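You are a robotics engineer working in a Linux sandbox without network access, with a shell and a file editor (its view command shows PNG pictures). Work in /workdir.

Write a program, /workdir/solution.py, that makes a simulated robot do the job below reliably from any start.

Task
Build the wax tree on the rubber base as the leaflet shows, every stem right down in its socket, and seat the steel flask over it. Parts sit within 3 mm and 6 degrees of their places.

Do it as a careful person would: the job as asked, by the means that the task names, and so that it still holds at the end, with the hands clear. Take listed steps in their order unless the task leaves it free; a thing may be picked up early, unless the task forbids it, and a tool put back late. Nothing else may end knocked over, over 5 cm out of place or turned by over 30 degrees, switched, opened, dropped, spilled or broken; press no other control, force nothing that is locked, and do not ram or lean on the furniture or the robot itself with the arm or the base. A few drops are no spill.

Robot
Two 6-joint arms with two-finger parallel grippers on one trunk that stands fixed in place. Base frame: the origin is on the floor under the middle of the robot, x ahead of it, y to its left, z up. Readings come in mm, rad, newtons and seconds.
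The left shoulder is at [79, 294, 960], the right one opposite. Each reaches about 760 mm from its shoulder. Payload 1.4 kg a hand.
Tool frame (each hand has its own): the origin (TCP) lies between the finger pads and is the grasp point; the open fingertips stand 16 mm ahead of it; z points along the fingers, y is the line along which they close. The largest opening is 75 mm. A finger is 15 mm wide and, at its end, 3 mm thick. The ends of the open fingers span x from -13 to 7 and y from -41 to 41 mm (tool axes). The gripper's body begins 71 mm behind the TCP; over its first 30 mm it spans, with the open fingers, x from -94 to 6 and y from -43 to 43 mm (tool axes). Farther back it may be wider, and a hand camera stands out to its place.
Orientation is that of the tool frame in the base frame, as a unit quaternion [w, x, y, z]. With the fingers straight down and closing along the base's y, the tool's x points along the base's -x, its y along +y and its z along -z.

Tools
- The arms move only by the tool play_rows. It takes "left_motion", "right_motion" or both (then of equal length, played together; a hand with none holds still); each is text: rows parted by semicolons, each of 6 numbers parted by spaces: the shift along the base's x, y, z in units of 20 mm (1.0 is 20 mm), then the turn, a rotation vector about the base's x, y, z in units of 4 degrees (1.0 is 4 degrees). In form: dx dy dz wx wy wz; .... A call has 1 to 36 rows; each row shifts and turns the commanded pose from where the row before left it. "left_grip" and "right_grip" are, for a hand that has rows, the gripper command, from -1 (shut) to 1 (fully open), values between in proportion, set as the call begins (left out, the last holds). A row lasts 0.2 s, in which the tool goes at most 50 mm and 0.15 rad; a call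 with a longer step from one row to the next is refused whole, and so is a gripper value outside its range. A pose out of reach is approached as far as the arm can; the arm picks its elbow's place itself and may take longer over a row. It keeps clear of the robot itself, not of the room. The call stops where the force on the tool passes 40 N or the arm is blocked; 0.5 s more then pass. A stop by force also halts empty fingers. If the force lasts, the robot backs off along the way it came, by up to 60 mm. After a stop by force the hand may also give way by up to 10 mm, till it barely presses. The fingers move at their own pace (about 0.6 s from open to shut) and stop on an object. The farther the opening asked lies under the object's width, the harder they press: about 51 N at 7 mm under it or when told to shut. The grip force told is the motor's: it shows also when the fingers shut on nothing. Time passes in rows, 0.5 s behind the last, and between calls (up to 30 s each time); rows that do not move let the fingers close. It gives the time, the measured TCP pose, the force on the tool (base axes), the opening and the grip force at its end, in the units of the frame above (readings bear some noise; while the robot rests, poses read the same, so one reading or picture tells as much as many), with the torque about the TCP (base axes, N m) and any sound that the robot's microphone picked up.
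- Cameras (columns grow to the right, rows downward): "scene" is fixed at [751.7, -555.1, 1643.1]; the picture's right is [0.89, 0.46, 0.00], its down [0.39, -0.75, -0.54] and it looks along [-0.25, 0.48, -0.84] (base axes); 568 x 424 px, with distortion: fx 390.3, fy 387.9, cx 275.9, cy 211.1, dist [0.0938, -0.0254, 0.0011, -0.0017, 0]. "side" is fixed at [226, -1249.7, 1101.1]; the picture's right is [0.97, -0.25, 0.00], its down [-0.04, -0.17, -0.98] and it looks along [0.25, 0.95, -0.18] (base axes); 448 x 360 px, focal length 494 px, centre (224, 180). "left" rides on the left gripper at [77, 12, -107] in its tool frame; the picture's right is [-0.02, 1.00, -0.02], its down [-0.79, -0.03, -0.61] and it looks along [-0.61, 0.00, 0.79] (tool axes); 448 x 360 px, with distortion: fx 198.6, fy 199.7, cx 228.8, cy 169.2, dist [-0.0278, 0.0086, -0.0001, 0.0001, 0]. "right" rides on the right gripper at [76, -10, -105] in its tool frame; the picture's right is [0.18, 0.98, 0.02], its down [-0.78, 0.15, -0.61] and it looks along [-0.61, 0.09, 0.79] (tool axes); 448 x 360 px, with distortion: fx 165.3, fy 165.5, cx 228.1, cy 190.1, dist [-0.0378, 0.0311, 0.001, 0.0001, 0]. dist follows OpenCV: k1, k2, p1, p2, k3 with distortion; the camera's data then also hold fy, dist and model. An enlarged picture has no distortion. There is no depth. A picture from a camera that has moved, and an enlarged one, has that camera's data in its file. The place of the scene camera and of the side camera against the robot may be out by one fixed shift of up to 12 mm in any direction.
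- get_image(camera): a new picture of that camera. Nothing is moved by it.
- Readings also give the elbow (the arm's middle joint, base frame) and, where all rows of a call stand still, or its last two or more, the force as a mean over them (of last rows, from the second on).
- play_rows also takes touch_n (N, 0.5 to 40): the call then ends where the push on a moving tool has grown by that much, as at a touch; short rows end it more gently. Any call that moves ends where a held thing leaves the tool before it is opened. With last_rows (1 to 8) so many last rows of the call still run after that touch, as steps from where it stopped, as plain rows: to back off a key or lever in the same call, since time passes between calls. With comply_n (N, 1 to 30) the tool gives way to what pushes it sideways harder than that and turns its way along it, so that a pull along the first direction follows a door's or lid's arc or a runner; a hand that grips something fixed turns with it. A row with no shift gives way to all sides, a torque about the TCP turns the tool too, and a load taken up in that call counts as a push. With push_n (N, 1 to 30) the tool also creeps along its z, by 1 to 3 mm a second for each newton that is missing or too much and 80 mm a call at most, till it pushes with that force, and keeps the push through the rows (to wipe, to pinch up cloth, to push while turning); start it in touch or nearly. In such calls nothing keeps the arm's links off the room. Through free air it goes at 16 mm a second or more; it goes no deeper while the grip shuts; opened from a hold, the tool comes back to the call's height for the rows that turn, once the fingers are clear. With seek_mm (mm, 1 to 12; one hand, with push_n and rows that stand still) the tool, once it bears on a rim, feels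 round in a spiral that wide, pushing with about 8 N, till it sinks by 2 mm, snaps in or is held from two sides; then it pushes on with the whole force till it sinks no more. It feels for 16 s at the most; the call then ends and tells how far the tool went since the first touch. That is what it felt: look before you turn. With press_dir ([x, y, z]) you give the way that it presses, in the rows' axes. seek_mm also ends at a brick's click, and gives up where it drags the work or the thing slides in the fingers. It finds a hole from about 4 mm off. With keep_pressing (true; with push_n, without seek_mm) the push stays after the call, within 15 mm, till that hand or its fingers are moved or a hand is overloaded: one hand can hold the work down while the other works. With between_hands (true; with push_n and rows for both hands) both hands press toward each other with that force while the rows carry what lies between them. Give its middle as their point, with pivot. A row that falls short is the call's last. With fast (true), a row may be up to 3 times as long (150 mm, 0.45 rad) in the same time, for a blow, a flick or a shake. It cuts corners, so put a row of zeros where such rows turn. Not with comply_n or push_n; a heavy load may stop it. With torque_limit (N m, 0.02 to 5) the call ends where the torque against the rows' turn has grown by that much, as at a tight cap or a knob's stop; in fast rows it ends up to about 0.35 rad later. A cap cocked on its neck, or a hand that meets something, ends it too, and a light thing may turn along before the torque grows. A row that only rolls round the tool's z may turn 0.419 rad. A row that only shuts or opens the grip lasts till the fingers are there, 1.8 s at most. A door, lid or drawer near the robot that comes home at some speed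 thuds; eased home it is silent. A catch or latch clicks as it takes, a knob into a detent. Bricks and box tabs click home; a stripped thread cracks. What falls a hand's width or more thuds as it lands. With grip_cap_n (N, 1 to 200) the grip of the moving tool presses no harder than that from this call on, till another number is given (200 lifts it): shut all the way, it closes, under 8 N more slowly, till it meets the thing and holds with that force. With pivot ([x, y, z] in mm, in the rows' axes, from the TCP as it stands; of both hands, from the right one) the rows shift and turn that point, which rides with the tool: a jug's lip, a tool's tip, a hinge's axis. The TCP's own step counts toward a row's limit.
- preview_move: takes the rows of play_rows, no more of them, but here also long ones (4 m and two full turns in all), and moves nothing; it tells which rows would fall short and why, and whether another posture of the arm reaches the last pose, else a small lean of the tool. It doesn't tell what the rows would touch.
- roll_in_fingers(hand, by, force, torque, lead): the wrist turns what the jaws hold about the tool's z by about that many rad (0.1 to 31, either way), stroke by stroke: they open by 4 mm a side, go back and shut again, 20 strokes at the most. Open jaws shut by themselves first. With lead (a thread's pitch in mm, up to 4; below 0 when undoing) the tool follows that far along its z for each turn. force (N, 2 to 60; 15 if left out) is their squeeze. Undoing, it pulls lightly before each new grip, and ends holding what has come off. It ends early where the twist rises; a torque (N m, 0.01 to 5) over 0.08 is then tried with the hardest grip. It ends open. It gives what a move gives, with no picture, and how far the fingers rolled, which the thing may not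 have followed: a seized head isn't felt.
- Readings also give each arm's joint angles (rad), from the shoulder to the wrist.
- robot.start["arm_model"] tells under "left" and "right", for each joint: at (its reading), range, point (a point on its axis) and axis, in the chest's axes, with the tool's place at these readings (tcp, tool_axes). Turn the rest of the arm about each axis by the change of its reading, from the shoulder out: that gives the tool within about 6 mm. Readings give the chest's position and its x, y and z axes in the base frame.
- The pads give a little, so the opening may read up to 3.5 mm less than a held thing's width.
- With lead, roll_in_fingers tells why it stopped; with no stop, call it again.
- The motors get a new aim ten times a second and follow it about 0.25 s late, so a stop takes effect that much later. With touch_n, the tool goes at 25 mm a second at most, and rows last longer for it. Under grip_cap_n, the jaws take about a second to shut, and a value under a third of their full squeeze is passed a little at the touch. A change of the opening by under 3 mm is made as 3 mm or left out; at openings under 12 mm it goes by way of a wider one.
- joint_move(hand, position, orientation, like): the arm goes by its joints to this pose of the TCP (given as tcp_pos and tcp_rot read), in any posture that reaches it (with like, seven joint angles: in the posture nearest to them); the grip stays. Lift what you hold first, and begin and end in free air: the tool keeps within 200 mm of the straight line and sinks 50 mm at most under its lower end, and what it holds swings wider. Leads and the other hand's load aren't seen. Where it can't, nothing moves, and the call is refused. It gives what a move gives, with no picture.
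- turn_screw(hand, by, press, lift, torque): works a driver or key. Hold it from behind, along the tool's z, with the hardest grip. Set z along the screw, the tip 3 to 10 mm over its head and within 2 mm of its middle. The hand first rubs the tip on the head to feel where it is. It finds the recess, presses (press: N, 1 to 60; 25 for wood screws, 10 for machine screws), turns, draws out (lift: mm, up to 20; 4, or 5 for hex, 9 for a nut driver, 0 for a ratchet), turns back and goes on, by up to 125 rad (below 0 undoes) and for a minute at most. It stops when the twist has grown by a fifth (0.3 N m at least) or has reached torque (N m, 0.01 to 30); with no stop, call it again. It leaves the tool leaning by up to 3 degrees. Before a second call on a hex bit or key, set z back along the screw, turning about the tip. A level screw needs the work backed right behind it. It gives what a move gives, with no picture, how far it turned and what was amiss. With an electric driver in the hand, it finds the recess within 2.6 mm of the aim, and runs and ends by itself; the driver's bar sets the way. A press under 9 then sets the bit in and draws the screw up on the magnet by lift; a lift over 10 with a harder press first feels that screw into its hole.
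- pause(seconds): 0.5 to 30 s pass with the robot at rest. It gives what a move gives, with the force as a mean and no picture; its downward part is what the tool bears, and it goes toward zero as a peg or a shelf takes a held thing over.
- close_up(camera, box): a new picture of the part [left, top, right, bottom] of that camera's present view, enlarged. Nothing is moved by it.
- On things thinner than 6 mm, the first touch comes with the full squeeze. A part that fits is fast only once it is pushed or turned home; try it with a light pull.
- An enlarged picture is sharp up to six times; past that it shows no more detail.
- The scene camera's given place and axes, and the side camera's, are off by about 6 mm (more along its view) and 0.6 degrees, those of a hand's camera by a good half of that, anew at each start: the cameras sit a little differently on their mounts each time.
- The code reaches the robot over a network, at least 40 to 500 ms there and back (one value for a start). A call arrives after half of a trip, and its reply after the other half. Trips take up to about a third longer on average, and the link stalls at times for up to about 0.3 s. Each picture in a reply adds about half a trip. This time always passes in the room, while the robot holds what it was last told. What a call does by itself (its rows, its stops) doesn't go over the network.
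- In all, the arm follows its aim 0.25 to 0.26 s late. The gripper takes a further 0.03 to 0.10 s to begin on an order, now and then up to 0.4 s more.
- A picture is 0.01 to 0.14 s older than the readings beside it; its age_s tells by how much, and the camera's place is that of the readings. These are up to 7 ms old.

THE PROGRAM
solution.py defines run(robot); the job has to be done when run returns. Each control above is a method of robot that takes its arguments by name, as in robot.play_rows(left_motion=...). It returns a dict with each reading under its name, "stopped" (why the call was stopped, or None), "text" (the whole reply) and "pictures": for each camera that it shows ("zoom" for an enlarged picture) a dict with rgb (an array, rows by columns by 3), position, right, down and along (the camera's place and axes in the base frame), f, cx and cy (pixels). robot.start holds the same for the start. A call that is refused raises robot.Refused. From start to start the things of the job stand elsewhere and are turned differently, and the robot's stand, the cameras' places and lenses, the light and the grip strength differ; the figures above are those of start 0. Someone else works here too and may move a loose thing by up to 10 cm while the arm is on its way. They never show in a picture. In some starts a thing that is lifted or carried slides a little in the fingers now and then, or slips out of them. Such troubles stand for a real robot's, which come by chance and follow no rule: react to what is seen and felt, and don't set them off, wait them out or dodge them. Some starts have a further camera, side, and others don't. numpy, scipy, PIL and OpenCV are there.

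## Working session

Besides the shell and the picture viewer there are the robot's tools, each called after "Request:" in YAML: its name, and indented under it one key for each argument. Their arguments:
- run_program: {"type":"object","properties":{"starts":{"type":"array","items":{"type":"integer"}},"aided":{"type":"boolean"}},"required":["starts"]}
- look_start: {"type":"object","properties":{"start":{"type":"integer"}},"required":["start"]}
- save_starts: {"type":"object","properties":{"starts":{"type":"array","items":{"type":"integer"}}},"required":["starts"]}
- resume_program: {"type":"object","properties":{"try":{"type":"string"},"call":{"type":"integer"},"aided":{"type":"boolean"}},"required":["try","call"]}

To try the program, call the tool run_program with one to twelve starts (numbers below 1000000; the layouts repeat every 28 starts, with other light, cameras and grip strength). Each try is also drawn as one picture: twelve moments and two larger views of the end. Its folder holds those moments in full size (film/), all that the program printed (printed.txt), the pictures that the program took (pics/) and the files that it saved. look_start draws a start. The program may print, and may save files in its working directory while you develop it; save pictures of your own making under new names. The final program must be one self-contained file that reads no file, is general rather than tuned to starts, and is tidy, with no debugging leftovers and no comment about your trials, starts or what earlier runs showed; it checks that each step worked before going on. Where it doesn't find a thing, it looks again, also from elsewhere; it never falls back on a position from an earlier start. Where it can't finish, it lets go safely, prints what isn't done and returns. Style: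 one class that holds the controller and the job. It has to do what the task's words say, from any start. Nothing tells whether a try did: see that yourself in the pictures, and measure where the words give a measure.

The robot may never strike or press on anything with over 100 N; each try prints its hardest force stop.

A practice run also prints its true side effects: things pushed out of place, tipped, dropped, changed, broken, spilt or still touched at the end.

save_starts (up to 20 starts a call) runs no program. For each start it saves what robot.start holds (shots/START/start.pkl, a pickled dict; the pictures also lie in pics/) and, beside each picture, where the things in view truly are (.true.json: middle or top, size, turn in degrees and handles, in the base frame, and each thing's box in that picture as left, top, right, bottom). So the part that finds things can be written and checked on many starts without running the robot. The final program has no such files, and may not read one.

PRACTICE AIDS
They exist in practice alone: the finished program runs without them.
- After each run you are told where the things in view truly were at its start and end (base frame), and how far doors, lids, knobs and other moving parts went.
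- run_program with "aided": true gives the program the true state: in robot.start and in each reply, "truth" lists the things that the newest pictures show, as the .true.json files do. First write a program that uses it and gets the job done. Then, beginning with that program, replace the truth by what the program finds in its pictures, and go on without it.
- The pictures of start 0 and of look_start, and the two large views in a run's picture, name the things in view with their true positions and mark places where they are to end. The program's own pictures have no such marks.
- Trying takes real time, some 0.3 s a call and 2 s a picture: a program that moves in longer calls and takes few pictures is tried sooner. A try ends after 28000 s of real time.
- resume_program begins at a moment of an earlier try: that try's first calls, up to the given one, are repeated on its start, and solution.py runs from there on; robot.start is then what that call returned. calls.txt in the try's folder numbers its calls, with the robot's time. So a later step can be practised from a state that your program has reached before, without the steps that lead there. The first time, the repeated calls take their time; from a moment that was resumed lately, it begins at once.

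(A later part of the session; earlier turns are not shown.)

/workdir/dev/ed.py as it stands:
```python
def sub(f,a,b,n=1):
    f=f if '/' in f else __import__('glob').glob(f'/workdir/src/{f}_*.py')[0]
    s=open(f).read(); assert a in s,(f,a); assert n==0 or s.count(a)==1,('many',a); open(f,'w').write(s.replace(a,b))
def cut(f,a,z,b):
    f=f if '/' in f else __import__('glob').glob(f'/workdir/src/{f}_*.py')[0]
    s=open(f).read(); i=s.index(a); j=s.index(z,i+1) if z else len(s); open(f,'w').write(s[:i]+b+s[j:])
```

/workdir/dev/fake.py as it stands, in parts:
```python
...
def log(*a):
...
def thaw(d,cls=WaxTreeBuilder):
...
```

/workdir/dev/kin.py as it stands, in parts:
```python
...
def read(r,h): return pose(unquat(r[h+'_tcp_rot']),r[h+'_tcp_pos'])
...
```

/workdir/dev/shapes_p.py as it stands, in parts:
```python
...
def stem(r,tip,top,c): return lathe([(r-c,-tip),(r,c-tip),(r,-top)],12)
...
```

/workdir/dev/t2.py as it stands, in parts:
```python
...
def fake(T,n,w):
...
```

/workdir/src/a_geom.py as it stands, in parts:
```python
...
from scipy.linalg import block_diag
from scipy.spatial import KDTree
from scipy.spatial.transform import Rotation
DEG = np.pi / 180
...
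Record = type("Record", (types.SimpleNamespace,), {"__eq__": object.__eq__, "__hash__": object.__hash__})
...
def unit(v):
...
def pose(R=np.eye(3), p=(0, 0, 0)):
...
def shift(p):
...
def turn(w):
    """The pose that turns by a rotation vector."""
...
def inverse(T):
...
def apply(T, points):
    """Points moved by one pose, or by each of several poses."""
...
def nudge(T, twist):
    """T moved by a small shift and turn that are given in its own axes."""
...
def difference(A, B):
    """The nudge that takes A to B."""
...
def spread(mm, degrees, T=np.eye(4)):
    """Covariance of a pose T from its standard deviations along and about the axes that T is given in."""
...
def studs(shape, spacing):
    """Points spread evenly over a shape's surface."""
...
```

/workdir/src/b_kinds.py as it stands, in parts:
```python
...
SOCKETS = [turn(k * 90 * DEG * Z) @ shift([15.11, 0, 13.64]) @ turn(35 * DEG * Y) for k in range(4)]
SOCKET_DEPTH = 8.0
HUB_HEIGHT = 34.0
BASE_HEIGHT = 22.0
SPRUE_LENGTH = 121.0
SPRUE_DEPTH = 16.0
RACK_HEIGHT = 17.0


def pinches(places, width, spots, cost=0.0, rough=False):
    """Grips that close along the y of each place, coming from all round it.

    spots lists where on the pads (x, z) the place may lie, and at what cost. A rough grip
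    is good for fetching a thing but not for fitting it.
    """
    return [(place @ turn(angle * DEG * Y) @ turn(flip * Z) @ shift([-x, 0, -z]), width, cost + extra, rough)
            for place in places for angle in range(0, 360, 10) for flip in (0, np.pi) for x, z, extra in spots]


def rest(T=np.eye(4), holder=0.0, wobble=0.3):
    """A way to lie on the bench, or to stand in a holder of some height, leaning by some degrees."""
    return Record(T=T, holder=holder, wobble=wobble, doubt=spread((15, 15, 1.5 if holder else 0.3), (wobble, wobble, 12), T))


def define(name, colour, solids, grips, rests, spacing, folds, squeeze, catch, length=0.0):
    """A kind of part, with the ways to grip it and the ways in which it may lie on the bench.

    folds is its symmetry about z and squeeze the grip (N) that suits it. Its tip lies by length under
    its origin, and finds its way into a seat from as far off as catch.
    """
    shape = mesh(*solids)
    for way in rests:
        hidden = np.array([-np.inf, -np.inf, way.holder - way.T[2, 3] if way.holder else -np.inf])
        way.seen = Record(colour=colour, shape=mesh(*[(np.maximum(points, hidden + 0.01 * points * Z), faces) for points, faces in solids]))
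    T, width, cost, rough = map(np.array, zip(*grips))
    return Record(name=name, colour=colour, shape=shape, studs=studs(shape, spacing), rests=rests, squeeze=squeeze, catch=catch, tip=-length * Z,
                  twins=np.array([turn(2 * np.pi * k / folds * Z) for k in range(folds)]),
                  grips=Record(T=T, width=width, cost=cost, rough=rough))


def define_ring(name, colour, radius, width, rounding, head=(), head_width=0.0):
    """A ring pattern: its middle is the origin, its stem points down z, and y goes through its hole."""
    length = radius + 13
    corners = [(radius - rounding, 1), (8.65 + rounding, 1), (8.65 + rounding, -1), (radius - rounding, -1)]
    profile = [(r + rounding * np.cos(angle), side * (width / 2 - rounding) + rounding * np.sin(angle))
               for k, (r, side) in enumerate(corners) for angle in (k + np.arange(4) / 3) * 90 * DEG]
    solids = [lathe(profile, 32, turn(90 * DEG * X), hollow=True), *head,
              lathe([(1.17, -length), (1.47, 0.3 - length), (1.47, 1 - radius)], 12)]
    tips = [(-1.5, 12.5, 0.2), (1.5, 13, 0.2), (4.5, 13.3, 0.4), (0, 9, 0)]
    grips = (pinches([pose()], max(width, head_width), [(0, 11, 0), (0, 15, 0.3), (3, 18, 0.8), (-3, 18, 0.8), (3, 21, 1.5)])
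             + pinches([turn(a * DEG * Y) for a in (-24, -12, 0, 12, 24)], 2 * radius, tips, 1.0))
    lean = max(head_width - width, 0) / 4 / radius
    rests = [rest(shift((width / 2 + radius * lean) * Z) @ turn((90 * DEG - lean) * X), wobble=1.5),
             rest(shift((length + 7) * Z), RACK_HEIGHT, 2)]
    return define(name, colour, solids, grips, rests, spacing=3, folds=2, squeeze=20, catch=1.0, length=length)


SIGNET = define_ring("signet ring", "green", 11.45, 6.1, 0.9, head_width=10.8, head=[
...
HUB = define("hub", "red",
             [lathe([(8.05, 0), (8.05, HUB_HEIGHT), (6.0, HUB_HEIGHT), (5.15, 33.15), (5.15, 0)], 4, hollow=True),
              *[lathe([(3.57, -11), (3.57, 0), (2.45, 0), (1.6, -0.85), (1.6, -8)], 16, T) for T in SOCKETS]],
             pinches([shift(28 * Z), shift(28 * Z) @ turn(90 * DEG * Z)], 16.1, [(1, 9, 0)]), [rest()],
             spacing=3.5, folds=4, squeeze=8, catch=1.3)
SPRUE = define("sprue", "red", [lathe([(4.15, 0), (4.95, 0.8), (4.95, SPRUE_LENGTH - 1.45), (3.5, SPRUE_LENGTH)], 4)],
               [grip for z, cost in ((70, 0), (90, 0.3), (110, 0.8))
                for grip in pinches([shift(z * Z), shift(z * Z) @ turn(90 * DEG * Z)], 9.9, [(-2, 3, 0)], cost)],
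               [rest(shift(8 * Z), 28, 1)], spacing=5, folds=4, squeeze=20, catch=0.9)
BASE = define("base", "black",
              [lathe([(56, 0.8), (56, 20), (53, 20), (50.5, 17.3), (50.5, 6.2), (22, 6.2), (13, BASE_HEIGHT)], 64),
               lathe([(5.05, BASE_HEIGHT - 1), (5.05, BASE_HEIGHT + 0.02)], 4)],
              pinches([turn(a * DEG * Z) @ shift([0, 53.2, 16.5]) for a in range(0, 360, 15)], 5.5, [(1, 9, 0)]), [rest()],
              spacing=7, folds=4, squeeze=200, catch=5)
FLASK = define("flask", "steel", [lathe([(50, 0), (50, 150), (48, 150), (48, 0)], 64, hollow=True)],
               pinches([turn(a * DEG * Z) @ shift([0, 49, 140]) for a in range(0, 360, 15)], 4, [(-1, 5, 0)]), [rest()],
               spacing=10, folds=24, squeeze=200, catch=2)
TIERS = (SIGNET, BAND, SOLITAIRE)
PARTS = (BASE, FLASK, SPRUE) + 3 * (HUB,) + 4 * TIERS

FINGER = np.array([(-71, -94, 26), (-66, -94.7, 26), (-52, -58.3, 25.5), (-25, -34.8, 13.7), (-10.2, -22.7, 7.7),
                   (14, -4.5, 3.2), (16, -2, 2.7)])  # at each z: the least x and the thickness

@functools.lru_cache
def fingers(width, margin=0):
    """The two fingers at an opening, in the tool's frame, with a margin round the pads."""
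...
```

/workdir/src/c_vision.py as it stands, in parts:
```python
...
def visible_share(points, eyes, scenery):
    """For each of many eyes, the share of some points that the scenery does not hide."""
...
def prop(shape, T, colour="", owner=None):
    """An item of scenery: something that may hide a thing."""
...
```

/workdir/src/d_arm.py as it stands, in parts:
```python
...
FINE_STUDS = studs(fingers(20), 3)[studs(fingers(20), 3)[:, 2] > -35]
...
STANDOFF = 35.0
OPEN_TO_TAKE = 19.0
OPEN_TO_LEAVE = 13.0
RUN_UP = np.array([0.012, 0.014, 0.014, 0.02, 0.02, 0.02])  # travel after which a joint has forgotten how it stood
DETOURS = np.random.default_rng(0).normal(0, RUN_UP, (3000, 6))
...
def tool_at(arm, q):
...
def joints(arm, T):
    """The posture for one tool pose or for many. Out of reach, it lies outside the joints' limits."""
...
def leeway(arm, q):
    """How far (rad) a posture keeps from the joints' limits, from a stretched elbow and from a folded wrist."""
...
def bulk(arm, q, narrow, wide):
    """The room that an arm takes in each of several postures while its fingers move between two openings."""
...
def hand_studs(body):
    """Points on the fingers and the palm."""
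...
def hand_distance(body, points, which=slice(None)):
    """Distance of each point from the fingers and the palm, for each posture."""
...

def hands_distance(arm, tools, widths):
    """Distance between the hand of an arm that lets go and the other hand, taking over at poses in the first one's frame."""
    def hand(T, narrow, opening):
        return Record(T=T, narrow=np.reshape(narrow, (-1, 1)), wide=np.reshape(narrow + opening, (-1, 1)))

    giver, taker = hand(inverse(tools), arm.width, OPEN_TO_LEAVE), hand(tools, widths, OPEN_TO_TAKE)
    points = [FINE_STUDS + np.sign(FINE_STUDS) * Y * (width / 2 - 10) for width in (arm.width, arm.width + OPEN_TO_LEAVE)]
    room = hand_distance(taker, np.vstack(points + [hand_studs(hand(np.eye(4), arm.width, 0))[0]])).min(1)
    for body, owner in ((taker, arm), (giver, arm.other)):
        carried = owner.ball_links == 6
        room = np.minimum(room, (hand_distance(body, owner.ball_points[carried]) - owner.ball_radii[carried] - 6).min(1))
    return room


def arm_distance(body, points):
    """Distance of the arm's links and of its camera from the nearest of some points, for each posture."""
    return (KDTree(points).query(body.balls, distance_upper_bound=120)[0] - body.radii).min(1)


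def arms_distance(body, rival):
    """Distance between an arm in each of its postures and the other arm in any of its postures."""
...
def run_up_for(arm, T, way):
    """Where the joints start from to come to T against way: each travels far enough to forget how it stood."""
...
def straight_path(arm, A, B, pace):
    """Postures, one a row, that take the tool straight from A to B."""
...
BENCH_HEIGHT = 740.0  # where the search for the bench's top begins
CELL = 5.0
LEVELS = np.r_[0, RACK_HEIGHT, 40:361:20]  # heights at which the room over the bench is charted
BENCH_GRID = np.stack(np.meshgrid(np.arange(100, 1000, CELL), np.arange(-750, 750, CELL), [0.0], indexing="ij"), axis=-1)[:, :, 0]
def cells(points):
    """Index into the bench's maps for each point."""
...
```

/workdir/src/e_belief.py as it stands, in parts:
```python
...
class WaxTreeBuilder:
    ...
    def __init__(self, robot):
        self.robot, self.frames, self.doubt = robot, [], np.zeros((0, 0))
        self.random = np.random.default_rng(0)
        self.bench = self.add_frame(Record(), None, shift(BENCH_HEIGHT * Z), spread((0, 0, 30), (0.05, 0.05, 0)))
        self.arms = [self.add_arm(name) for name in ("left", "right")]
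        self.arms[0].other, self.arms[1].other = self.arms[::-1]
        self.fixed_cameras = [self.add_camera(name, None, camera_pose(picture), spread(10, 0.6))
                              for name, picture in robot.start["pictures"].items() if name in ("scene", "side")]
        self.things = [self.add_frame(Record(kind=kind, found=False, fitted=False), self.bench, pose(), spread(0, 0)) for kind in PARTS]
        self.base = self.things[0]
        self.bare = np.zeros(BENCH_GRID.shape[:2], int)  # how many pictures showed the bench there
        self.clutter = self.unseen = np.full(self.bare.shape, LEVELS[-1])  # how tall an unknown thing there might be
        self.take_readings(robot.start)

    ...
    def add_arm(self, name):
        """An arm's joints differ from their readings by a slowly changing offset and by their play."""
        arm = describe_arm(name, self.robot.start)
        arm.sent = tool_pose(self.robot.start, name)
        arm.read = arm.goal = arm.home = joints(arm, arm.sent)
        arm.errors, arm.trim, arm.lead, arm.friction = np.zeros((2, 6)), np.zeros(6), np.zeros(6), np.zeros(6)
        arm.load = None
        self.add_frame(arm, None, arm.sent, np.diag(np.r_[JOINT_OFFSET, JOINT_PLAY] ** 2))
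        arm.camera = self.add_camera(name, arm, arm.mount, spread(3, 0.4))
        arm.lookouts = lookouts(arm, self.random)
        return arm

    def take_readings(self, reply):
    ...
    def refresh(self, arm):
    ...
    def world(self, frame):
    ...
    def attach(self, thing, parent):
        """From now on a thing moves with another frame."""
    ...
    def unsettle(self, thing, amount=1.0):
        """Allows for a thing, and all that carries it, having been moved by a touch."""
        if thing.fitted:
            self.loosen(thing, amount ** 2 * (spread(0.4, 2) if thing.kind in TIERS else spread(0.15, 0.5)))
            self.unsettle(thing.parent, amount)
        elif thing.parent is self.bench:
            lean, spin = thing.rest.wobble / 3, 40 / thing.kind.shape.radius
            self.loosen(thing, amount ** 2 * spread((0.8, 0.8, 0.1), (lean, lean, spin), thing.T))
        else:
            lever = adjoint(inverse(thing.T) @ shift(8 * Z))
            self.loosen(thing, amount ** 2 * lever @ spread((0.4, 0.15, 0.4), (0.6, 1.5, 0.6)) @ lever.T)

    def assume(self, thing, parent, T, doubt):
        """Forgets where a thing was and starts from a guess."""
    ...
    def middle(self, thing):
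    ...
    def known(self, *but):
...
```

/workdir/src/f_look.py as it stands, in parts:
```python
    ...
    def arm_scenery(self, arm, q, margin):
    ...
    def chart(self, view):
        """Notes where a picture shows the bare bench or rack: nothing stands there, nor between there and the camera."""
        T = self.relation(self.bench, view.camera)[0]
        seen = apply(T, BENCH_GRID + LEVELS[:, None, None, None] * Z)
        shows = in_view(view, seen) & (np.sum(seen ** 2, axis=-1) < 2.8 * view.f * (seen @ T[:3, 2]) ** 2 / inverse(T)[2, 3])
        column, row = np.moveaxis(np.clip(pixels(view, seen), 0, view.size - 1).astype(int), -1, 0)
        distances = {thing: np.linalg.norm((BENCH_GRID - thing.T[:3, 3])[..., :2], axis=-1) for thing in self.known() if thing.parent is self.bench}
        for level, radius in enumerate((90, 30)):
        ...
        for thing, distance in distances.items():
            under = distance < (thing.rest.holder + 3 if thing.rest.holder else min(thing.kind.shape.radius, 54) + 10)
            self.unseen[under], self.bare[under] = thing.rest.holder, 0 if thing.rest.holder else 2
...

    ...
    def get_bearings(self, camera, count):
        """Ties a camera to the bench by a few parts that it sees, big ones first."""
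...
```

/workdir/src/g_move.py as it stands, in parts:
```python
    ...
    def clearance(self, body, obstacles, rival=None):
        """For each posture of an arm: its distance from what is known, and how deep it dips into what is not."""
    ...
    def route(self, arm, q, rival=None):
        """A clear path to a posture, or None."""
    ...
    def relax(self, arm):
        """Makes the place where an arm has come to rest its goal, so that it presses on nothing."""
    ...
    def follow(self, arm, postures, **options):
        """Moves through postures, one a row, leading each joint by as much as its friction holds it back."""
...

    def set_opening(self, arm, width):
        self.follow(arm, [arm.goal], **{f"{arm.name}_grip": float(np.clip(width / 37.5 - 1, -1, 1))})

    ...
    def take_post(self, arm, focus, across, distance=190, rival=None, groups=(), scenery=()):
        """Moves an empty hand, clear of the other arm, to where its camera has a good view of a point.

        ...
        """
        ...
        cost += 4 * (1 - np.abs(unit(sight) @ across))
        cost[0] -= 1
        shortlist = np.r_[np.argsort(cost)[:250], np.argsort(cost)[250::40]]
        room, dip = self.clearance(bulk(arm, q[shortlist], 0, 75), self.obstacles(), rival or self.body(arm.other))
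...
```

View /workdir/v/a.png

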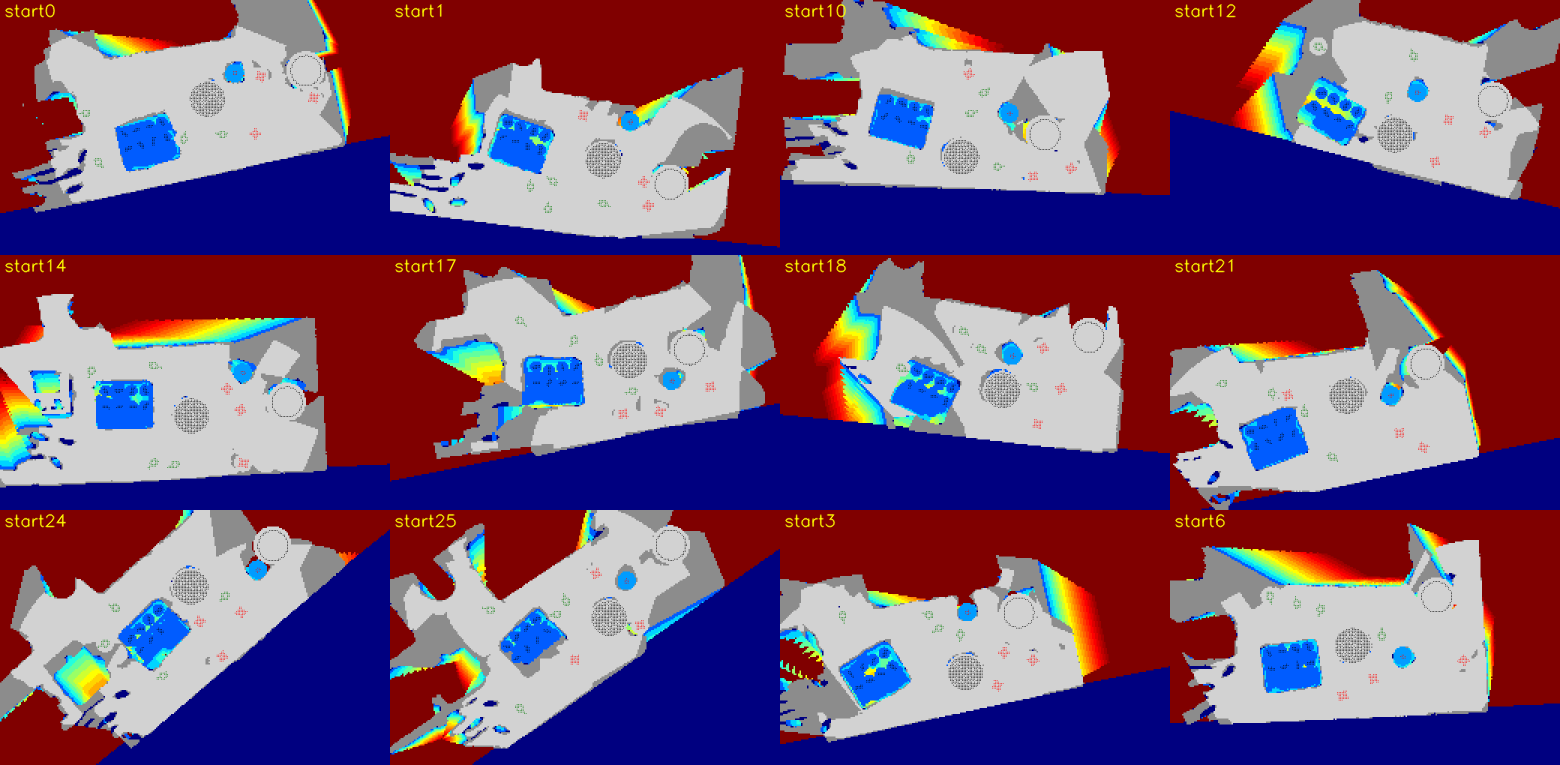

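```bash
cd /workdir && cp -r src /tmp/src_bak1 && python3 - <<'E'
exec(open('/workdir/dev/ed.py').read())
sub('f','thing.rest.holder + 3 if thing.rest.holder else','28 if thing.rest.holder else')
s=open('src/b_kinds.py').read()
i=s.index('FINGER = np.array'); j=s.index('@functools.lru_cache\ndef fingers'); F=s[i:j]; s=s[:i]+'\n'+s[j:]
s=s.replace('RACK_HEIGHT = 17.0\n\n\n','RACK_HEIGHT = 17.0\nDISH_HEIGHT = 6.2\n'+F); open('src/b_kinds.py','w').write(s)
cut('b','    return [(place @ turn(angle','def rest(','''    return [Record(T=place @ turn(angle * DEG * Y) @ shift([-x, 0, -z]), width=width, cost=cost + extra, rough=rough)
            for place in places for angle in range(0, 360, 10) for x, z, extra in spots]


def wall_pinches(radius, height, width, spot, angles):
    return pinches([turn(a * DEG * Z) @ shift([0, radius, height]) @ turn(flip * Z) for a in angles for flip in (0, np.pi)], width, [spot])


''')
sub('b','    T, width, cost, rough = map(np.array, zip(*grips))\n','')
sub('b','grips=Record(T=T, width=width, cost=cost, rough=rough))','grips=Record(**{key: np.array([vars(grip)[key] for grip in grips]) for key in vars(grips[0])}))')
cut('b','    tips = [','    lean =','''    grips = pinches([pose()], width, [(5, 14, 0), (10, 11, 0.2), (0, 15, 0.3), (4, 18, 0.8), (-4, 18, 1.2), (3, 21, 1.8)])
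    for grip in grips if head else ():
        x, y, z = apply(inverse(grip.T), head[0][0]).T
        if np.any((np.abs(y) > width / 2) & (x < 8) & (x > np.interp(z, *FINGER.T[:2]) - 1.3) & (z < 17)):
            grip.width, grip.cost = head_width, grip.cost + 1
    for angle in range(-36, 37, 12):
        grips += pinches([turn(angle * DEG * Y) @ turn(90 * DEG * Z)], 2 * radius, [(-1.5, 12.5, 0), (1.5, 13, 0), (4.5, 13.3, 0.3)],
                         1 + (angle / 22) ** 2, rough=True)
''')
sub('b','''rest(shift((length + 7) * Z), RACK_HEIGHT, 2)]
''','''rest(shift((length + 7) * Z), RACK_HEIGHT, 2)]
    if head:
        rests.append(rest(shift(head[-1][0][:, 2].max() * Z) @ turn(np.pi * X)))
''')
sub('b','''pinches([shift(28 * Z), shift(28 * Z) @ turn(90 * DEG * Z)], 16.1, [(1, 9, 0)]), [rest()],''','''pinches([shift(28 * Z)], 16.1, [(1, 9, 0), (1, 14, 1.5)])
             + pinches([shift(30 * Z) @ turn(a * DEG * Z) @ turn(4 * DEG * Y) for a in range(15, 90, 15)], 22, [(2, 14, 0)], 3, rough=True), [rest()],''')
sub('b','pinches([shift(z * Z), shift(z * Z) @ turn(90 * DEG * Z)], 9.9, [(-2, 3, 0)], cost)','pinches([shift(z * Z)], 9.9, [(-2, 3, 0), (1, 12, 1.5)], cost)')
sub('b','pinches([turn(a * DEG * Z) @ shift([0, 53.2, 16.5]) for a in range(0, 360, 15)], 5.5, [(1, 9, 0)])','wall_pinches(53.2, 16.5, 5.5, (1, 9, 0), range(0, 90, 15))')
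sub('b','pinches([turn(a * DEG * Z) @ shift([0, 49, 140]) for a in range(0, 360, 15)], 4, [(-1, 5, 0)])','wall_pinches(49, 140, 2, (-1, 5, 0), [0])')
sub('b','(50.5, 6.2), (22, 6.2)','(50.5, DISH_HEIGHT), (22, DISH_HEIGHT)')
# grips that would put the hand into the part itself
cut('d','def hands_distance(','def arm_distance','''def open_hand(T, width, opening):
    """Hands at poses T whose fingers move between a width and that much more."""
    return Record(T=T, narrow=np.reshape(width, (-1, 1)), wide=np.reshape(width + opening, (-1, 1)))


@functools.lru_cache
def own_costs(kind):
    """What each grip costs by itself. It is no good if more of the hand than its pads touches the part."""
    grips = kind.grips
    room = hand_distance(open_hand(grips.T, grips.width + 9, OPEN_TO_TAKE - 9), studs(kind.shape, 4)).min(1)
    return grips.cost + np.where(room > 1.2, 3 / np.clip(room, 1, 3), np.inf)


def passing_costs(giver, kind, held, width):
    """What it costs the other hand, for each twin of each grip, to take over a part that a hand holds like this."""
    tools = (held @ kind.twins[:, None] @ kind.grips.T).reshape(-1, 4, 4)
    cost = np.where(tools[:, 2, 2] < 0.5, np.resize(own_costs(kind), len(tools)), np.inf)
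    points = [FINE_STUDS + np.sign(FINE_STUDS) * Y * (opening / 2 - 10) for opening in (width, width + OPEN_TO_LEAVE)]
    points = np.vstack(points + [hand_studs(open_hand(np.eye(4), width, 0))[0]])
    for back, stride, weight in ((0, 9, 0), (0, 1, 12), (12, 1, 4)):
        live = np.isfinite(cost)
        poses = tools[live] @ shift(-back * Z)
        taker = open_hand(poses, np.resize(kind.grips.width, len(live))[live], OPEN_TO_TAKE)
        room = hand_distance(taker, points[::stride]).min(1)
        for body, owner in ((taker, giver), (open_hand(inverse(poses), width, OPEN_TO_LEAVE), giver.other)):
            carried = owner.ball_links == 6
            room = np.minimum(room, (hand_distance(body, owner.ball_points[carried]) - owner.ball_radii[carried] - 6).min(1))
        cost[live] += np.where(room > 1, weight / np.clip(room, 1, 10), np.inf)
    return cost.reshape(len(kind.twins), -1)


''')
E
cat > src/h_hand.py <<'E'
    # ------------------------------------------------------------ taking and letting go

    def travel(self, arm, q):
        path = self.route(arm, q, self.body(arm.other))
        if path is None:
            raise RuntimeError(f"no clear way for the {arm.name} arm")
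        self.follow(arm, path)

    def arrive(self, arm, poses, focus, watched, across):
        """Takes a hand to the first of the poses that it will work in, and posts the other hand to watch.

        watched lists parts and where they will be.
        """
        postures = joints(arm, np.array(poses))
        path = self.route(arm, postures[0])
        if path is None:
            raise RuntimeError(f"no clear way for the {arm.name} arm")
        scenery = [item for item in self.scenery() if np.linalg.norm(item.middle - focus) < 3.5 * item.radius + 20 and (item.owner is not arm.load or not arm.load)]
        scenery += self.arm_scenery(arm, postures[-1], 2.5) + [prop(thing.kind.shape, T) for thing, T in watched if thing is arm.load]
        groups = []
        for thing, T in watched:
            points = apply(T, thing.kind.studs)
            groups.append(points[np.argsort(np.linalg.norm(points - focus, axis=1))[np.arange(10) ** 2]])
        self.take_post(arm.other, focus, across, 190, bulk(arm, np.vstack([path[::3], postures]), 0, arm.width), groups, scenery)
        self.travel(arm, postures[0])

    def observe(self, arm, things):
        """Looks at things with both hands' cameras. One that shows in neither picture is no longer where it was."""
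        for thing, seen in zip(things, self.look(arm.camera, things) | self.look(arm.other.camera, things)):
            if not seen:
                self.doubted.append(thing)
                raise RuntimeError(f"the {thing.kind.name} is not where it was")

    def make_up(self, arm, share):
        """Aims from now on so as to make up for a share of what the joints have missed."""
        arm.trim = arm.trim + share * (arm.goal - arm.q)

    def come_again(self, arm, T, run_up):
        """Backs off and comes to T anew, so that the joints stop as they did the last time."""
        q = joints(arm, T)
        self.follow(arm, [*straight_path(arm, tool_at(arm, arm.goal), tool_at(arm, q + run_up), 4), *np.linspace(q + run_up, q, 8)])
        self.note_arrival(arm, q + run_up)  # DEV

    def back_out(self, arm):
        """Leaves a tight place by the way that was noted for it."""
        way, arm.way_out = arm.way_out, None
        if way is not None:
            self.slide(arm, shift(way) @ tool_at(arm, arm.goal), 3 + np.linalg.norm(way) / 40)

    def dock(self, arm, thing, grip):
        """Brings open fingers round a part. Gives how far they are off the grip, between the pads."""
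        tolerance = np.r_[np.array([1.3, 1.8, 1.2]) * max(thing.kind.catch, 1), 0.06, 0.06, 0.06]
        self.observe(arm, [thing])
        run_up = run_up_for(arm, self.world(thing) @ grip, -12 * arm.T[:3, 2])
        arm.way_out = -STANDOFF * arm.T[:3, 2]
        for attempt in range(9):
            self.make_up(arm, 0.7 if attempt else 1)
            self.come_again(arm, self.world(thing) @ grip, run_up)
            self.unsettle(thing, 0.5)
            self.observe(arm, [thing])
            miss = difference(self.world(thing) @ grip @ shift(10 * Z), arm.T @ shift(10 * Z))
            log(f"  dock [{self.robot.n}]", miss[:3], miss[3:] / DEG)  # DEV
            if np.all(np.abs(miss) < tolerance * (1 + 0.12 * attempt)):
                return miss
        raise RuntimeError(f"the {arm.name} hand does not get round the {thing.kind.name}")

    def grasp(self, arm, thing, grip):
        """Shuts a hand that stands off a part on it."""
        miss = self.dock(arm, thing, grip.T)
        self.follow(arm, 4 * [arm.goal], **{f"{arm.name}_grip": -1.0, "grip_cap_n": thing.kind.squeeze})
        log("  closed", arm.width, self.reply[f"{arm.name}_gripper_force"])  # DEV
        if not grip.width / 2 - 1 < arm.width < grip.width + 7:
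            self.release(arm)
            raise RuntimeError(f"the {arm.name} hand did not get hold of the {thing.kind.name}")
        self.assume(thing, arm, inverse(nudge(grip.T @ shift(10 * Z), miss * [1, 0, 1, 0, 1, 0]) @ shift(-10 * Z)), spread(0.3, 0))
        arm.load, arm.grip, thing.seat = thing, grip, None
        self.unsettle(thing, 3)

    def pick(self, arm, thing, grip):
        T, lift = self.world(thing) @ grip.T, self.lift_for(thing)
        log("PICK", thing.kind.name, self.middle(thing).round(), arm.name, grip.width, inverse(grip.T)[:3, 1:].T.ravel())  # DEV
        self.set_opening(arm, grip.width + OPEN_TO_TAKE)
        self.arrive(arm, [T @ shift(-STANDOFF * Z), shift(lift) @ T, T], apply(T, 10 * Z), [(thing, self.world(thing))], T[:3, 1])
        self.grasp(arm, thing, grip)
        arm.way_out = lift
        self.back_out(arm)
        self.observe(arm, [thing])
        self.make_up(arm, 0.8)
        log("  in hand", difference(grip.T, inverse(thing.T)) * [1, 1, 1, 57, 57, 57])  # DEV

    def hand_over(self, giver, offer, grip):
        taker, thing = giver.other, giver.load
        log("PASS", offer, self.note, grip.width, inverse(grip.T)[:3, 1:].T.ravel())  # DEV
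        self.set_opening(taker, grip.width + OPEN_TO_TAKE)
        self.arrive(giver, [tool_at(giver, offer)], apply(tool_at(giver, offer), 10 * Z), [], Z)
        self.observe(giver, [thing])
        self.travel(taker, joints(taker, self.world(thing) @ grip.T @ shift(-STANDOFF * Z)))
        self.grasp(taker, thing, grip)
        taker.way_out = None
        self.release(giver)
        self.observe(taker, [thing])
        log("  in hand", difference(grip.T, inverse(thing.T)) * [1, 1, 1, 57, 57, 57])  # DEV

    def release(self, arm):
        """Opens a hand and draws it back."""
        self.relax(arm)
        self.follow(arm, [arm.goal])
        arm.load, arm.way_out = None, -STANDOFF * arm.T[:3, 2]
        self.set_opening(arm, arm.width + OPEN_TO_LEAVE)
        self.back_out(arm)

    def set_down(self, arm, seat, twin):
        """Lays what a hand holds on the bench."""
        thing, T = arm.load, self.bench.T @ seat.T @ twin
        log("SET", thing.kind.name, T[:3, 3], arm.name)  # DEV
        self.arrive(arm, [shift(height * Z) @ T @ inverse(thing.T) for height in (25, 0)], T[:3, 3], [(thing, T)], Z)
        self.observe(arm, [thing])
        for camera in (arm.camera, arm.other.camera):
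            self.get_bearings(camera, 2)
        self.make_up(arm, 1)
        arm.way_out = 30 * Z
        self.slide(arm, shift(-3 * Z) @ T @ inverse(thing.T), 2.5)
        self.assume(thing, self.bench, seat.T, thing.kind.rests[0].doubt / 9)
        thing.rest, thing.seat = thing.kind.rests[0], seat
        self.release(arm)
        self.observe(arm, [thing])

    # ------------------------------------------------------------ fitting

    def misfit(self, thing, seat):
        """How far a part's tip is beside and above its place in a seat, and by how much the part leans and is twisted."""
        tip = shift(thing.kind.tip)
        miss = min((difference(self.world(seat.parent) @ seat.T @ twin @ tip, self.world(thing) @ tip) for twin in thing.kind.twins),
                   key=lambda miss: abs(miss[5]))
        return Record(aside=np.hypot(*miss[:2]), height=miss[2], lean=np.hypot(*miss[3:5]), twist=abs(miss[5]),
                      all=miss,  # DEV
                      )

    def check_fit(self, arm, thing, seat, touched):
        self.unsettle(thing, touched)
        self.unsettle(seat.parent, touched)
        self.observe(arm, [seat.parent, thing])
        self.note_fit(arm, thing, seat)  # DEV
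        return self.misfit(thing, seat)

    def insert(self, arm, seat, twin):
        """Brings what a hand holds over a seat and down into it. Lets go only once it is seen to be in."""
        thing, kind = arm.load, arm.load.kind
        log("INSERT", kind.name, arm.name, (self.world(seat.parent) @ seat.T)[:3, 2])  # DEV

        def tool(height):
            return self.world(seat.parent) @ seat.T @ twin @ shift(height * Z) @ inverse(thing.T)

        mouth = tool(seat.depth) @ thing.T
        focus, axis = apply(mouth, kind.tip), mouth[:3, 2]
        across = unit(np.cross(axis, (tool(seat.depth) @ arm.mount)[:3, 3] - focus))
        self.arrive(arm, [tool(seat.clear + 22), tool(0), tool(seat.depth)], focus, [(thing, mouth), (seat.parent, self.world(seat.parent))], across)
        self.check_fit(arm, thing, seat, 0.5)
        self.make_up(arm, 1)
        height, run_up = seat.clear + 2, run_up_for(arm, tool(seat.depth), 12 * axis)
        for attempt in range(18):
            arm.way_out = (seat.clear + 22 - height) * axis
            self.come_again(arm, tool(height), run_up)
            miss = self.check_fit(arm, thing, seat, 0.2)
            if height > seat.depth + 2 and miss.aside < 4:
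                height = max(height - 28, seat.depth + 2)
            elif miss.aside < kind.catch * (0.8 + 0.03 * attempt) and miss.lean < 3 * DEG:
                if self.push_home(arm, seat, tool):
                    break
                continue
            self.make_up(arm, 0.6)
        else:
            raise RuntimeError(f"the {kind.name} does not go in")
        self.attach(thing, seat.parent)
        thing.seat = seat
        self.release(arm)
        self.check_fit(arm, thing, seat, 2)

    def push_home(self, arm, seat, tool):
        """Pushes a part that hovers over its seat down, circling where it catches. Draws it out again if that fails."""
        thing, axis = arm.load, (self.world(seat.parent) @ seat.T)[:3, 2]
        miss, stalls = self.misfit(thing, seat), 0
        aim = seat.depth - 5.5
        T = shift((aim - miss.height) * axis) @ tool_at(arm, arm.goal)
        while stalls < 3 and miss.aside < 1.5 + thing.kind.catch:
            arm.way_out = (seat.clear + 22 - aim) * axis
            self.slide(arm, T, 1.8 if aim > seat.depth - 12 else 3)
            if stalls:
                self.circle(arm, self.world(thing), 1 + stalls)
            miss = self.check_fit(arm, thing, seat, 1)
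            if aim < 0 and miss.height < 1.5 + 0.4 * stalls:
                return True
            stalls += miss.height > max(aim + 2.5, 1.5) and (miss.height > seat.depth - 5 or miss.height > aim + 10 or aim < 0)
            aim = max(miss.height - (20 if miss.height < seat.depth - 4.5 else 5), -2)
            T = tool(aim)
        self.slide(arm, shift((seat.depth + 5 - aim) * axis) @ T, 3)
        return False

E
cat > src/i_plan.py <<'E'
    # ------------------------------------------------------------ choosing grips and places

    def vary(self, costs):
        """Costs, upset the more the more steps have just failed, so that the next try differs."""
        return costs + min(self.failures, 4) * (2 * self.random.random() + self.random.random(np.shape(costs)))

    def grip_costs(self, arm, tools, widths, cost, lift, opening, obstacles):
        """Adds what it costs to have the tool at each pose, to come or go with open fingers and to lift."""
        stages = joints(arm, np.array([tools, tools @ shift(-STANDOFF * Z), shift(lift) @ tools]))
        spare = leeway(arm, stages).min(0)
        cost = cost + np.where(spare > 0.05, 0.25 / np.maximum(spare, 0.05), np.inf)
        for q, weight in zip(stages, (10, 5, 3)):
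            live = np.isfinite(cost)
            if live.any():
                width = np.broadcast_to(widths, live.shape)[live]
                room, dip = self.clearance(bulk(arm, q[live], width, width + opening), obstacles)
                cost[live] += np.where(room > 2, weight / np.clip(room, 2, 25), np.inf) + np.minimum(dip / 25, 4)
        return cost

    def lift_for(self, thing):
        return 30 * Z if thing.parent is self.bench else (thing.seat.clear + 20) * self.world(thing)[:3, 2]

    def taking_costs(self, arm, thing, T, lift=30 * Z):
        kind = thing.kind
        return self.grip_costs(arm, T @ kind.twins[:, None] @ kind.grips.T, kind.grips.width, own_costs(kind), lift, OPEN_TO_TAKE, self.obstacles(thing))

    def fitting_costs(self, arm, seat, grips, tree=()):
        """What each twin of each grip costs at a seat. The hand's camera has to see a ring's stem."""
        kind, T = seat.kind, self.world(seat.parent) @ seat.T
        tools, ousted = T @ kind.twins[:, None] @ grips.T, [thing for thing in self.things if thing.seat is seat or thing.kind is kind is BASE]
        obstacles = self.obstacles(*ousted) + [apply(item.T, studs(item.shape, 5)) for item in tree]
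        if seat.parent is self.bench:
            return self.grip_costs(arm, tools, grips.width, 0, 25 * Z, OPEN_TO_LEAVE, obstacles)
        cost = self.grip_costs(arm, tools, grips.width, np.where(grips.rough, np.inf, 0), (seat.clear + 22) * T[:3, 2], OPEN_TO_LEAVE, obstacles)
        live = np.isfinite(cost)
        if kind in TIERS and live.any():
            marks = apply(T, kind.tip + seat.depth * Z + np.array([(0, y, z) for y in (-4, 4) for z in (2, 9)]))
            tree = tree or [item for item in self.scenery() if item.owner and item.owner.seat and item.owner not in ousted]
            cost[live] += 10 * (1 - visible_share(marks, (tools[live] @ arm.mount)[:, :3, 3], tree))
        return cost

    def ways_to_fit(self, thing, T, lift, fitting):
        """For each seat, given its fitting costs: the cheapest way to get a part there from T, as (cost, arm, grip)."""
        kind, ways = thing.kind, [[] for _ in fitting]
        for arm in self.arms:
            taking = self.vary(self.taking_costs(arm, thing, T, lift))
            best = taking.min(0)
            passed = [k for k in np.argsort(best + 5 * ~kind.grips.rough)[[0, 1, 2, 4, 7, 11, 16]] if kind in TIERS and best[k] < np.inf]
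            passing = [passing_table(arm, kind, k) for k in passed]
            for costs, found in zip(fitting, ways):
                onward = np.minimum(costs[arm], RELAY_COST)
                onward[passed] = np.minimum(onward[passed], [PASSING_COST + (table + costs[arm.other]).min() for table in passing])
                found.append(((taking + onward).min(), arm, cheapest_grip(kind, taking + onward)))
        return [min(found, key=lambda way: way[0]) for found in ways]

    def seat_costs(self, seat):
        return {arm: self.fitting_costs(arm, seat, seat.kind.grips).min(0) for arm in self.arms}

    def meeting(self, giver, onward):
        """The cheapest way to pass on what a hand holds: (cost, the giver's posture, the taker's grip)."""
        taker, thing = giver.other, giver.load
        costs = self.vary(passing_costs(giver, thing.kind, thing.T, giver.width) + onward)
        offers = np.tile(np.eye(4), (20000, 1, 1))
        offers[:, :3, :3] = Rotation.random(len(offers), self.random).as_matrix()
        offers[:, :3, 3] = self.random.uniform([280, -150, 80], [520, 150, 320], (len(offers), 3)) + self.bench.T[:3, 3]
        giving = joints(giver, np.array([offers, offers @ shift(-STANDOFF * Z)]))
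        live = leeway(giver, giving).min(0) > 0.25
        offers, giving, obstacles, best = offers[live], giving[:, live], self.obstacles(), (np.inf, None, None)
        for _ in range(min(6, np.isfinite(costs).sum())):
            cost, grip = costs.min(), cheapest_grip(thing.kind, costs)
            costs.flat[costs.argmin()] = np.inf
            taking = joints(taker, np.array([offers @ thing.T @ grip.T @ shift(-back * Z) for back in (0, STANDOFF)]))
            spare = np.minimum(leeway(taker, taking), leeway(giver, giving)).min(0)
            effort = 0.3 / np.maximum(spare, 0.01) + 0.08 * np.abs(giving[0] - giver.goal).sum(1)
            for n in np.argsort(effort)[:min(25, (spare > 0.1).sum())]:
                bodies = bulk(giver, giving[:, n], 0, giver.width), bulk(taker, taking[:, n], 0, 30)
                rooms, dips = np.hstack([self.clearance(body, obstacles) for body in bodies])
                least = min(rooms.min() - 15, arms_distance(*bodies).min())
                total = PASSING_COST + cost + effort[n] + 15 / np.clip(least, 1e-3, 30) + dips.max() / 25
                if least > 3 and total < best[0]:
                    best = total, giving[0, n], grip
                    self.note = round(cost, 1), round(least), offers[n, :3, 3]  # DEV
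        return best

    def free_spots(self, thing, count):
        """Places on the bare bench with room for a part, well apart, the handiest for both arms first."""
        free = (self.bare > 1).astype(np.uint8)
        for points in self.obstacles(thing):
            free[cells(points)] = 0
        room = CELL * cv2.distanceTransform(free, cv2.DIST_L2, 5) - min(thing.kind.shape.radius, 57)
        cost = np.where(room > 8, np.linalg.norm(BENCH_GRID - HANDY_PLACE, axis=-1) - 2 * np.minimum(room, 45), np.inf)
        spots = []
        while len(spots) < count and cost.min() < np.inf:
            spots.append(BENCH_GRID.reshape(-1, 3)[cost.argmin()])
            cost[np.linalg.norm(BENCH_GRID - spots[-1], axis=-1) < 40] = np.inf
        return spots

    def bench_seat(self, kind, spot, yaw):
        return make_seat(kind, self.bench, shift(spot) @ turn(yaw * Z) @ kind.rests[0].T, 0)

    def relay(self, arm, seat):
        """Sets a part down where it can be taken anew with a grip that suits its seat."""
        thing, fitting, best = arm.load, [self.seat_costs(seat)], (np.inf,)
        for spot, yaw in itertools.product(self.free_spots(thing, 5), range(0, 360 if thing.kind in TIERS else 90, 30)):
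            place = self.bench_seat(thing.kind, spot, yaw * DEG)
            costs = self.fitting_costs(arm, place, held_grip(arm))
            if costs.min() < np.inf:
                cost = costs.min() + self.ways_to_fit(thing, self.bench.T @ place.T, 30 * Z, fitting)[0][0]
                best = min(best, (cost, place, thing.kind.twins[costs.argmin()]), key=lambda way: way[0])
        if best[0] == np.inf:
            raise RuntimeError(f"no place to set the {thing.kind.name} down")
        self.set_down(arm, *best[1:])

    def site_cost(self, site):
        """How hard it would be to build the tree on a base at a site."""
        base = Record(parent=self.bench, T=site.T)
        sprue = sprue_seat(base)
        hubs = [hub_seat(sprue, tier) for tier in range(len(TIERS))]
        tree = [prop(seat.kind.shape, self.world(seat)) for seat in (site, sprue, hubs[0])]
        self.base.found = False
        costs = [min(40, *[(self.fitting_costs(arm, seat, seat.kind.grips, tree[:parts]) + own_costs(seat.kind)).min() for arm in self.arms])
                 for seat, parts in [(flask_seat(base), 1), (hubs[0], 2)] + [(seat, 3) for seat in ring_seats(hubs[0], TIERS[0])]]
        self.base.found = True
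        self.note = costs  # DEV
        return sum(costs)

E
cat > src/j_job.py <<'E'
    # ------------------------------------------------------------ the job

    def fetch(self, seats):
        """Picks up a part for one of some seats, the hardest seat first, and gives that seat."""
        kind = seats[0].kind
        things = [thing for thing in self.known() if thing.kind is kind and not self.is_seated(thing)]
        fitting = [self.seat_costs(seat) for seat in seats]
        ways = [self.ways_to_fit(thing, self.world(thing), self.lift_for(thing), fitting) for thing in things]
        costs = np.minimum([[way[0] for way in row] for row in ways], 1000)
        log("costs", costs.round().tolist())  # DEV
        i, j = min(zip(*linear_sum_assignment(costs)), key=lambda pair: costs[pair] - 2 * min(50, *map(np.min, fitting[pair[1]].values())))
        if costs[i, j] == 1000:
            raise RuntimeError(f"no hand can take a {kind.name}")
        self.pick(ways[i][j][1], things[i], ways[i][j][2])
        return seats[j]

    def deliver(self, arm, seat):
        """Takes what a hand holds a step nearer to its seat: into it, into the other hand or to a better place."""
        kind, onward = seat.kind, self.seat_costs(seat)[arm.other]
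        direct = self.vary(self.fitting_costs(arm, seat, held_grip(arm)))
        passing = self.meeting(arm, onward) if kind in TIERS and direct.min() > PASSING_COST + onward.min() + 4 else (np.inf,)
        log("  direct", direct.min(), "passing", passing[0])  # DEV
        if min(direct.min(), passing[0]) > RELAY_COST + 10:
            self.relay(arm, seat)
        elif passing[0] < direct.min():
            self.hand_over(arm, *passing[1:])
        elif seat.parent is self.bench:
            self.set_down(arm, seat, kind.twins[direct.argmin()])
        else:
            self.insert(arm, seat, kind.twins[direct.argmin()])

    def is_seated(self, thing):
        if not thing.found or not thing.seat or thing.seat.parent is self.bench:
            return thing is self.base and thing.found and bool(thing.seat)
        miss = self.misfit(thing, thing.seat)
        return miss.aside < 2.8 and miss.height < 2.5 and (thing.kind is FLASK or miss.twist < 4.5 * DEG)

    def fill(self, seats):
        """Gets a part into each of some seats and gives those parts."""
        seat, self.failures = None, 0
        for _ in range(12 + 10 * len(seats)):
            done = {thing.seat: thing for thing in self.things if thing.seat in seats and self.is_seated(thing)}
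            if len(done) == len(seats):
                return list(done.values())
            try:
                carrier = next((arm for arm in self.arms if arm.load), None)
                if carrier:
                    self.deliver(carrier, seat)
                    self.failures = 0
                else:
                    seat = self.fetch([seat for seat in seats if seat not in done])
            except RuntimeError as trouble:
                log("TROUBLE", trouble)  # DEV
                self.failures += 1
                self.recover()
        raise RuntimeError(f"could not fit the {seats[0].kind.name}")

    def recover(self):
        for arm in self.arms:
            self.back_out(arm)
        if self.failures > 2:
            raise RuntimeError("gave up")
        for arm in self.arms:
            with contextlib.suppress(RuntimeError):
                self.travel(arm, arm.home)

    def build(self):
        sprue, = self.fill([sprue_seat(self.base)])
        for tier, kind in enumerate(TIERS):
            hub, = self.fill([hub_seat(sprue, tier)])
            self.fill(ring_seats(hub, kind))
        self.fill([flask_seat(self.base)])

E
python3 - <<'E'
exec(open('/workdir/dev/ed.py').read())
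sub('a','from scipy.spatial import KD','from scipy.optimize import linear_sum_assignment\nfrom scipy.spatial import KD')
sub('a','max())\n\n\n\n@func','max())\n\n\n@func')
sub('b','@functools.lru_cache\ndef fingers','''def make_seat(kind, parent, T, depth, clear=0.0):
    """A part's place on another. It goes in by depth, and is clear of the tree when lifted by clear."""
    return Record(kind=kind, parent=parent, T=T, depth=depth, clear=max(clear, depth))


def sprue_seat(base):
    return make_seat(SPRUE, base, shift((BASE_HEIGHT - SPRUE_DEPTH) * Z), SPRUE_DEPTH)


def hub_seat(sprue, tier):
    height = SPRUE_DEPTH + tier * HUB_HEIGHT
    return make_seat(HUB, sprue, shift(height * Z), SPRUE_LENGTH - height)


def ring_seats(hub, kind):
    return [make_seat(kind, hub, T @ shift(-kind.tip - SOCKET_DEPTH * Z), SOCKET_DEPTH) for T in SOCKETS]


def flask_seat(base):
    return make_seat(FLASK, base, shift(DISH_HEIGHT * Z), 14, 132)


def cheapest_grip(kind, costs):
    """The best grip in a table of costs by twin and grip."""
    twin, k = np.unravel_index(costs.argmin(), costs.shape)
    return Record(T=kind.twins[twin] @ kind.grips.T[k], width=kind.grips.width[k], rough=kind.grips.rough[k])


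@functools.lru_cache
def fingers''')
sub('d','def arm_distance','''@functools.cache
def passing_table(giver, kind, k):
    return passing_costs(giver, kind, inverse(kind.grips.T[k]), kind.grips.width[k]).min(0)


def held_grip(arm):
    """The grip that a hand has on its load just now."""
    return Record(T=inverse(arm.load.T)[None], width=arm.width, rough=arm.grip.rough)


def arm_distance''')
sub('d','RUN_UP = ','PASSING_COST = 7.0  # of passing a part from hand to hand\nRELAY_COST = 38.0  # of setting it down and fetching it anew\nRUN_UP = ')
sub('d','CELL = 5.0\n','HANDY_PLACE = 380 * X  # where both arms work with ease\nCELL = 5.0\n')
sub('e','fitted=False','seat=None')
sub('e','if thing.fitted:','if thing.parent in self.things:')
sub('e','arm.load = None','arm.load = arm.way_out = None')
sub('e','        self.take_readings(robot.start)','        self.doubted, self.failures = [], 0\n        self.take_readings(robot.start)')
sub('g','    def set_opening(','''    def circle(self, arm, about, radius):
        """Spirals the tool out and in again round the z of a frame, twisting a little about it."""
        T = tool_at(arm, arm.goal)
        waves = radius * np.sin(np.linspace(0, np.pi, 25)) * np.exp(1j * np.linspace(0, 6 * np.pi, 25))
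        self.follow(arm, [joints(arm, nudge(about, np.r_[wave.real, wave.imag, 0, 0, 0, 0.7 * DEG * wave.real]) @ inverse(about) @ T) for wave in waves])

    def set_opening(''')
sub('g','        cost[0] -= 1\n','        cost = self.vary(cost)\n        cost[0] -= 1\n')
E
cat >> dev/fake.py <<'E'
class Fake(WaxTreeBuilder):
    reply={'left_gripper_force':0,'right_gripper_force':0}
    def play(s,arm,aims,**k):
        s.robot.n+=1; s.rows=getattr(s,'rows',0)+len(aims); arm.errors*=0; arm.trim=np.zeros(6); arm.read=np.array(arm.goal); s.refresh(arm)
        if leeway(arm,arm.goal)<-.03: log('LIMIT',arm.name,arm.goal)
        g=k.get(arm.name+'_grip')
        if g is not None: arm.width=(g+1)*37.5 if g>-1 else arm.width-OPEN_TO_TAKE
    def look(s,cam,things): s.robot.n+=1; return np.ones(len(things),bool)
    def note_arrival(s,*a): pass
    def note_fit(s,*a): pass
    def slide(s,arm,T,pace=4): super().slide(arm,T,pace)
E
cat > dev/p1.py <<'E'
exec(open('/workdir/dev/fake.py').read())
for k in set(PARTS): print(k.name,len(k.grips.T),np.isfinite(own_costs(k)).sum(),len(k.studs))
b=thaw('runs/022_start14',Fake); b.clutter[:]=0
for t in b.things[1:]: t.found=False
for x,y in ((300,0),(340,0),(380,0),(420,0),(460,0),(500,0),(540,0),(380,-60),(380,-120),(460,-80),(380,-200)):
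    t=time.time(); r=[]
    for yaw in (0,15,30,45,60,75): c=b.site_cost(b.bench_seat(BASE,np.array([x,y,0]),yaw*DEG)); r.append((c,np.round(b.note,1)))
    print(x,y,np.round([c for c,_ in r]),min(r,key=lambda a:a[0])[1],round(time.time()-t,1))
E
export OMP_NUM_THREADS=1 OPENBLAS_NUM_THREADS=1; python3 dev/p1.py
```

```text
hub 252 179 386
solitaire 972 948 79
sprue 216 196 233
signet ring 972 972 162
flask 72 11 701
wide band 972 948 144
base 432 101 656
300 0 [69. 59. 38. 43. 38. 59.] [ 2.2  5.3  3.7  4.3 18.8  3.3] 1.0
340 0 [69. 43. 26. 22. 26. 43.] [2.2 5.5 3.6 3.7 3.7 3.6] 1.0
380 0 [34. 33. 32. 22. 32. 33.] [2.2 5.4 3.8 3.7 3.7 3.8] 1.0
420 0 [33. 32. 32. 27. 32. 32.] [2.2 5.2 5.9 3.7 3.7 5.9] 1.0
460 0 [37. 36. 36. 44. 36. 36.] [ 2.2  5.1  3.3  3.7  3.7 18. ] 0.9
500 0 [59. 58. 94. 95. 94. 58.] [ 2.2  5.   3.3  3.7  3.8 40. ] 0.7
540 0 [59. 95. 95. 95. 95. 95.] [ 2.3  5.  40.   3.9  3.7  3.9] 0.6
380 -60 [34. 32. 32. 23. 24. 33.] [2.2 5.2 4.  3.4 4.2 3.7] 1.0
380 -120 [34. 32. 33. 32. 23. 33.] [2.2 5.  3.3 3.7 4.2 4.9] 1.0
460 -80 [33. 33. 34. 43. 43. 32.] [ 2.2  5.   3.5  3.7  3.8 14.1] 0.9
380 -200 [33. 34. 33. 33. 24. 32.] [2.2 5.  3.6 3.7 4.2 4.9] 0.9
```

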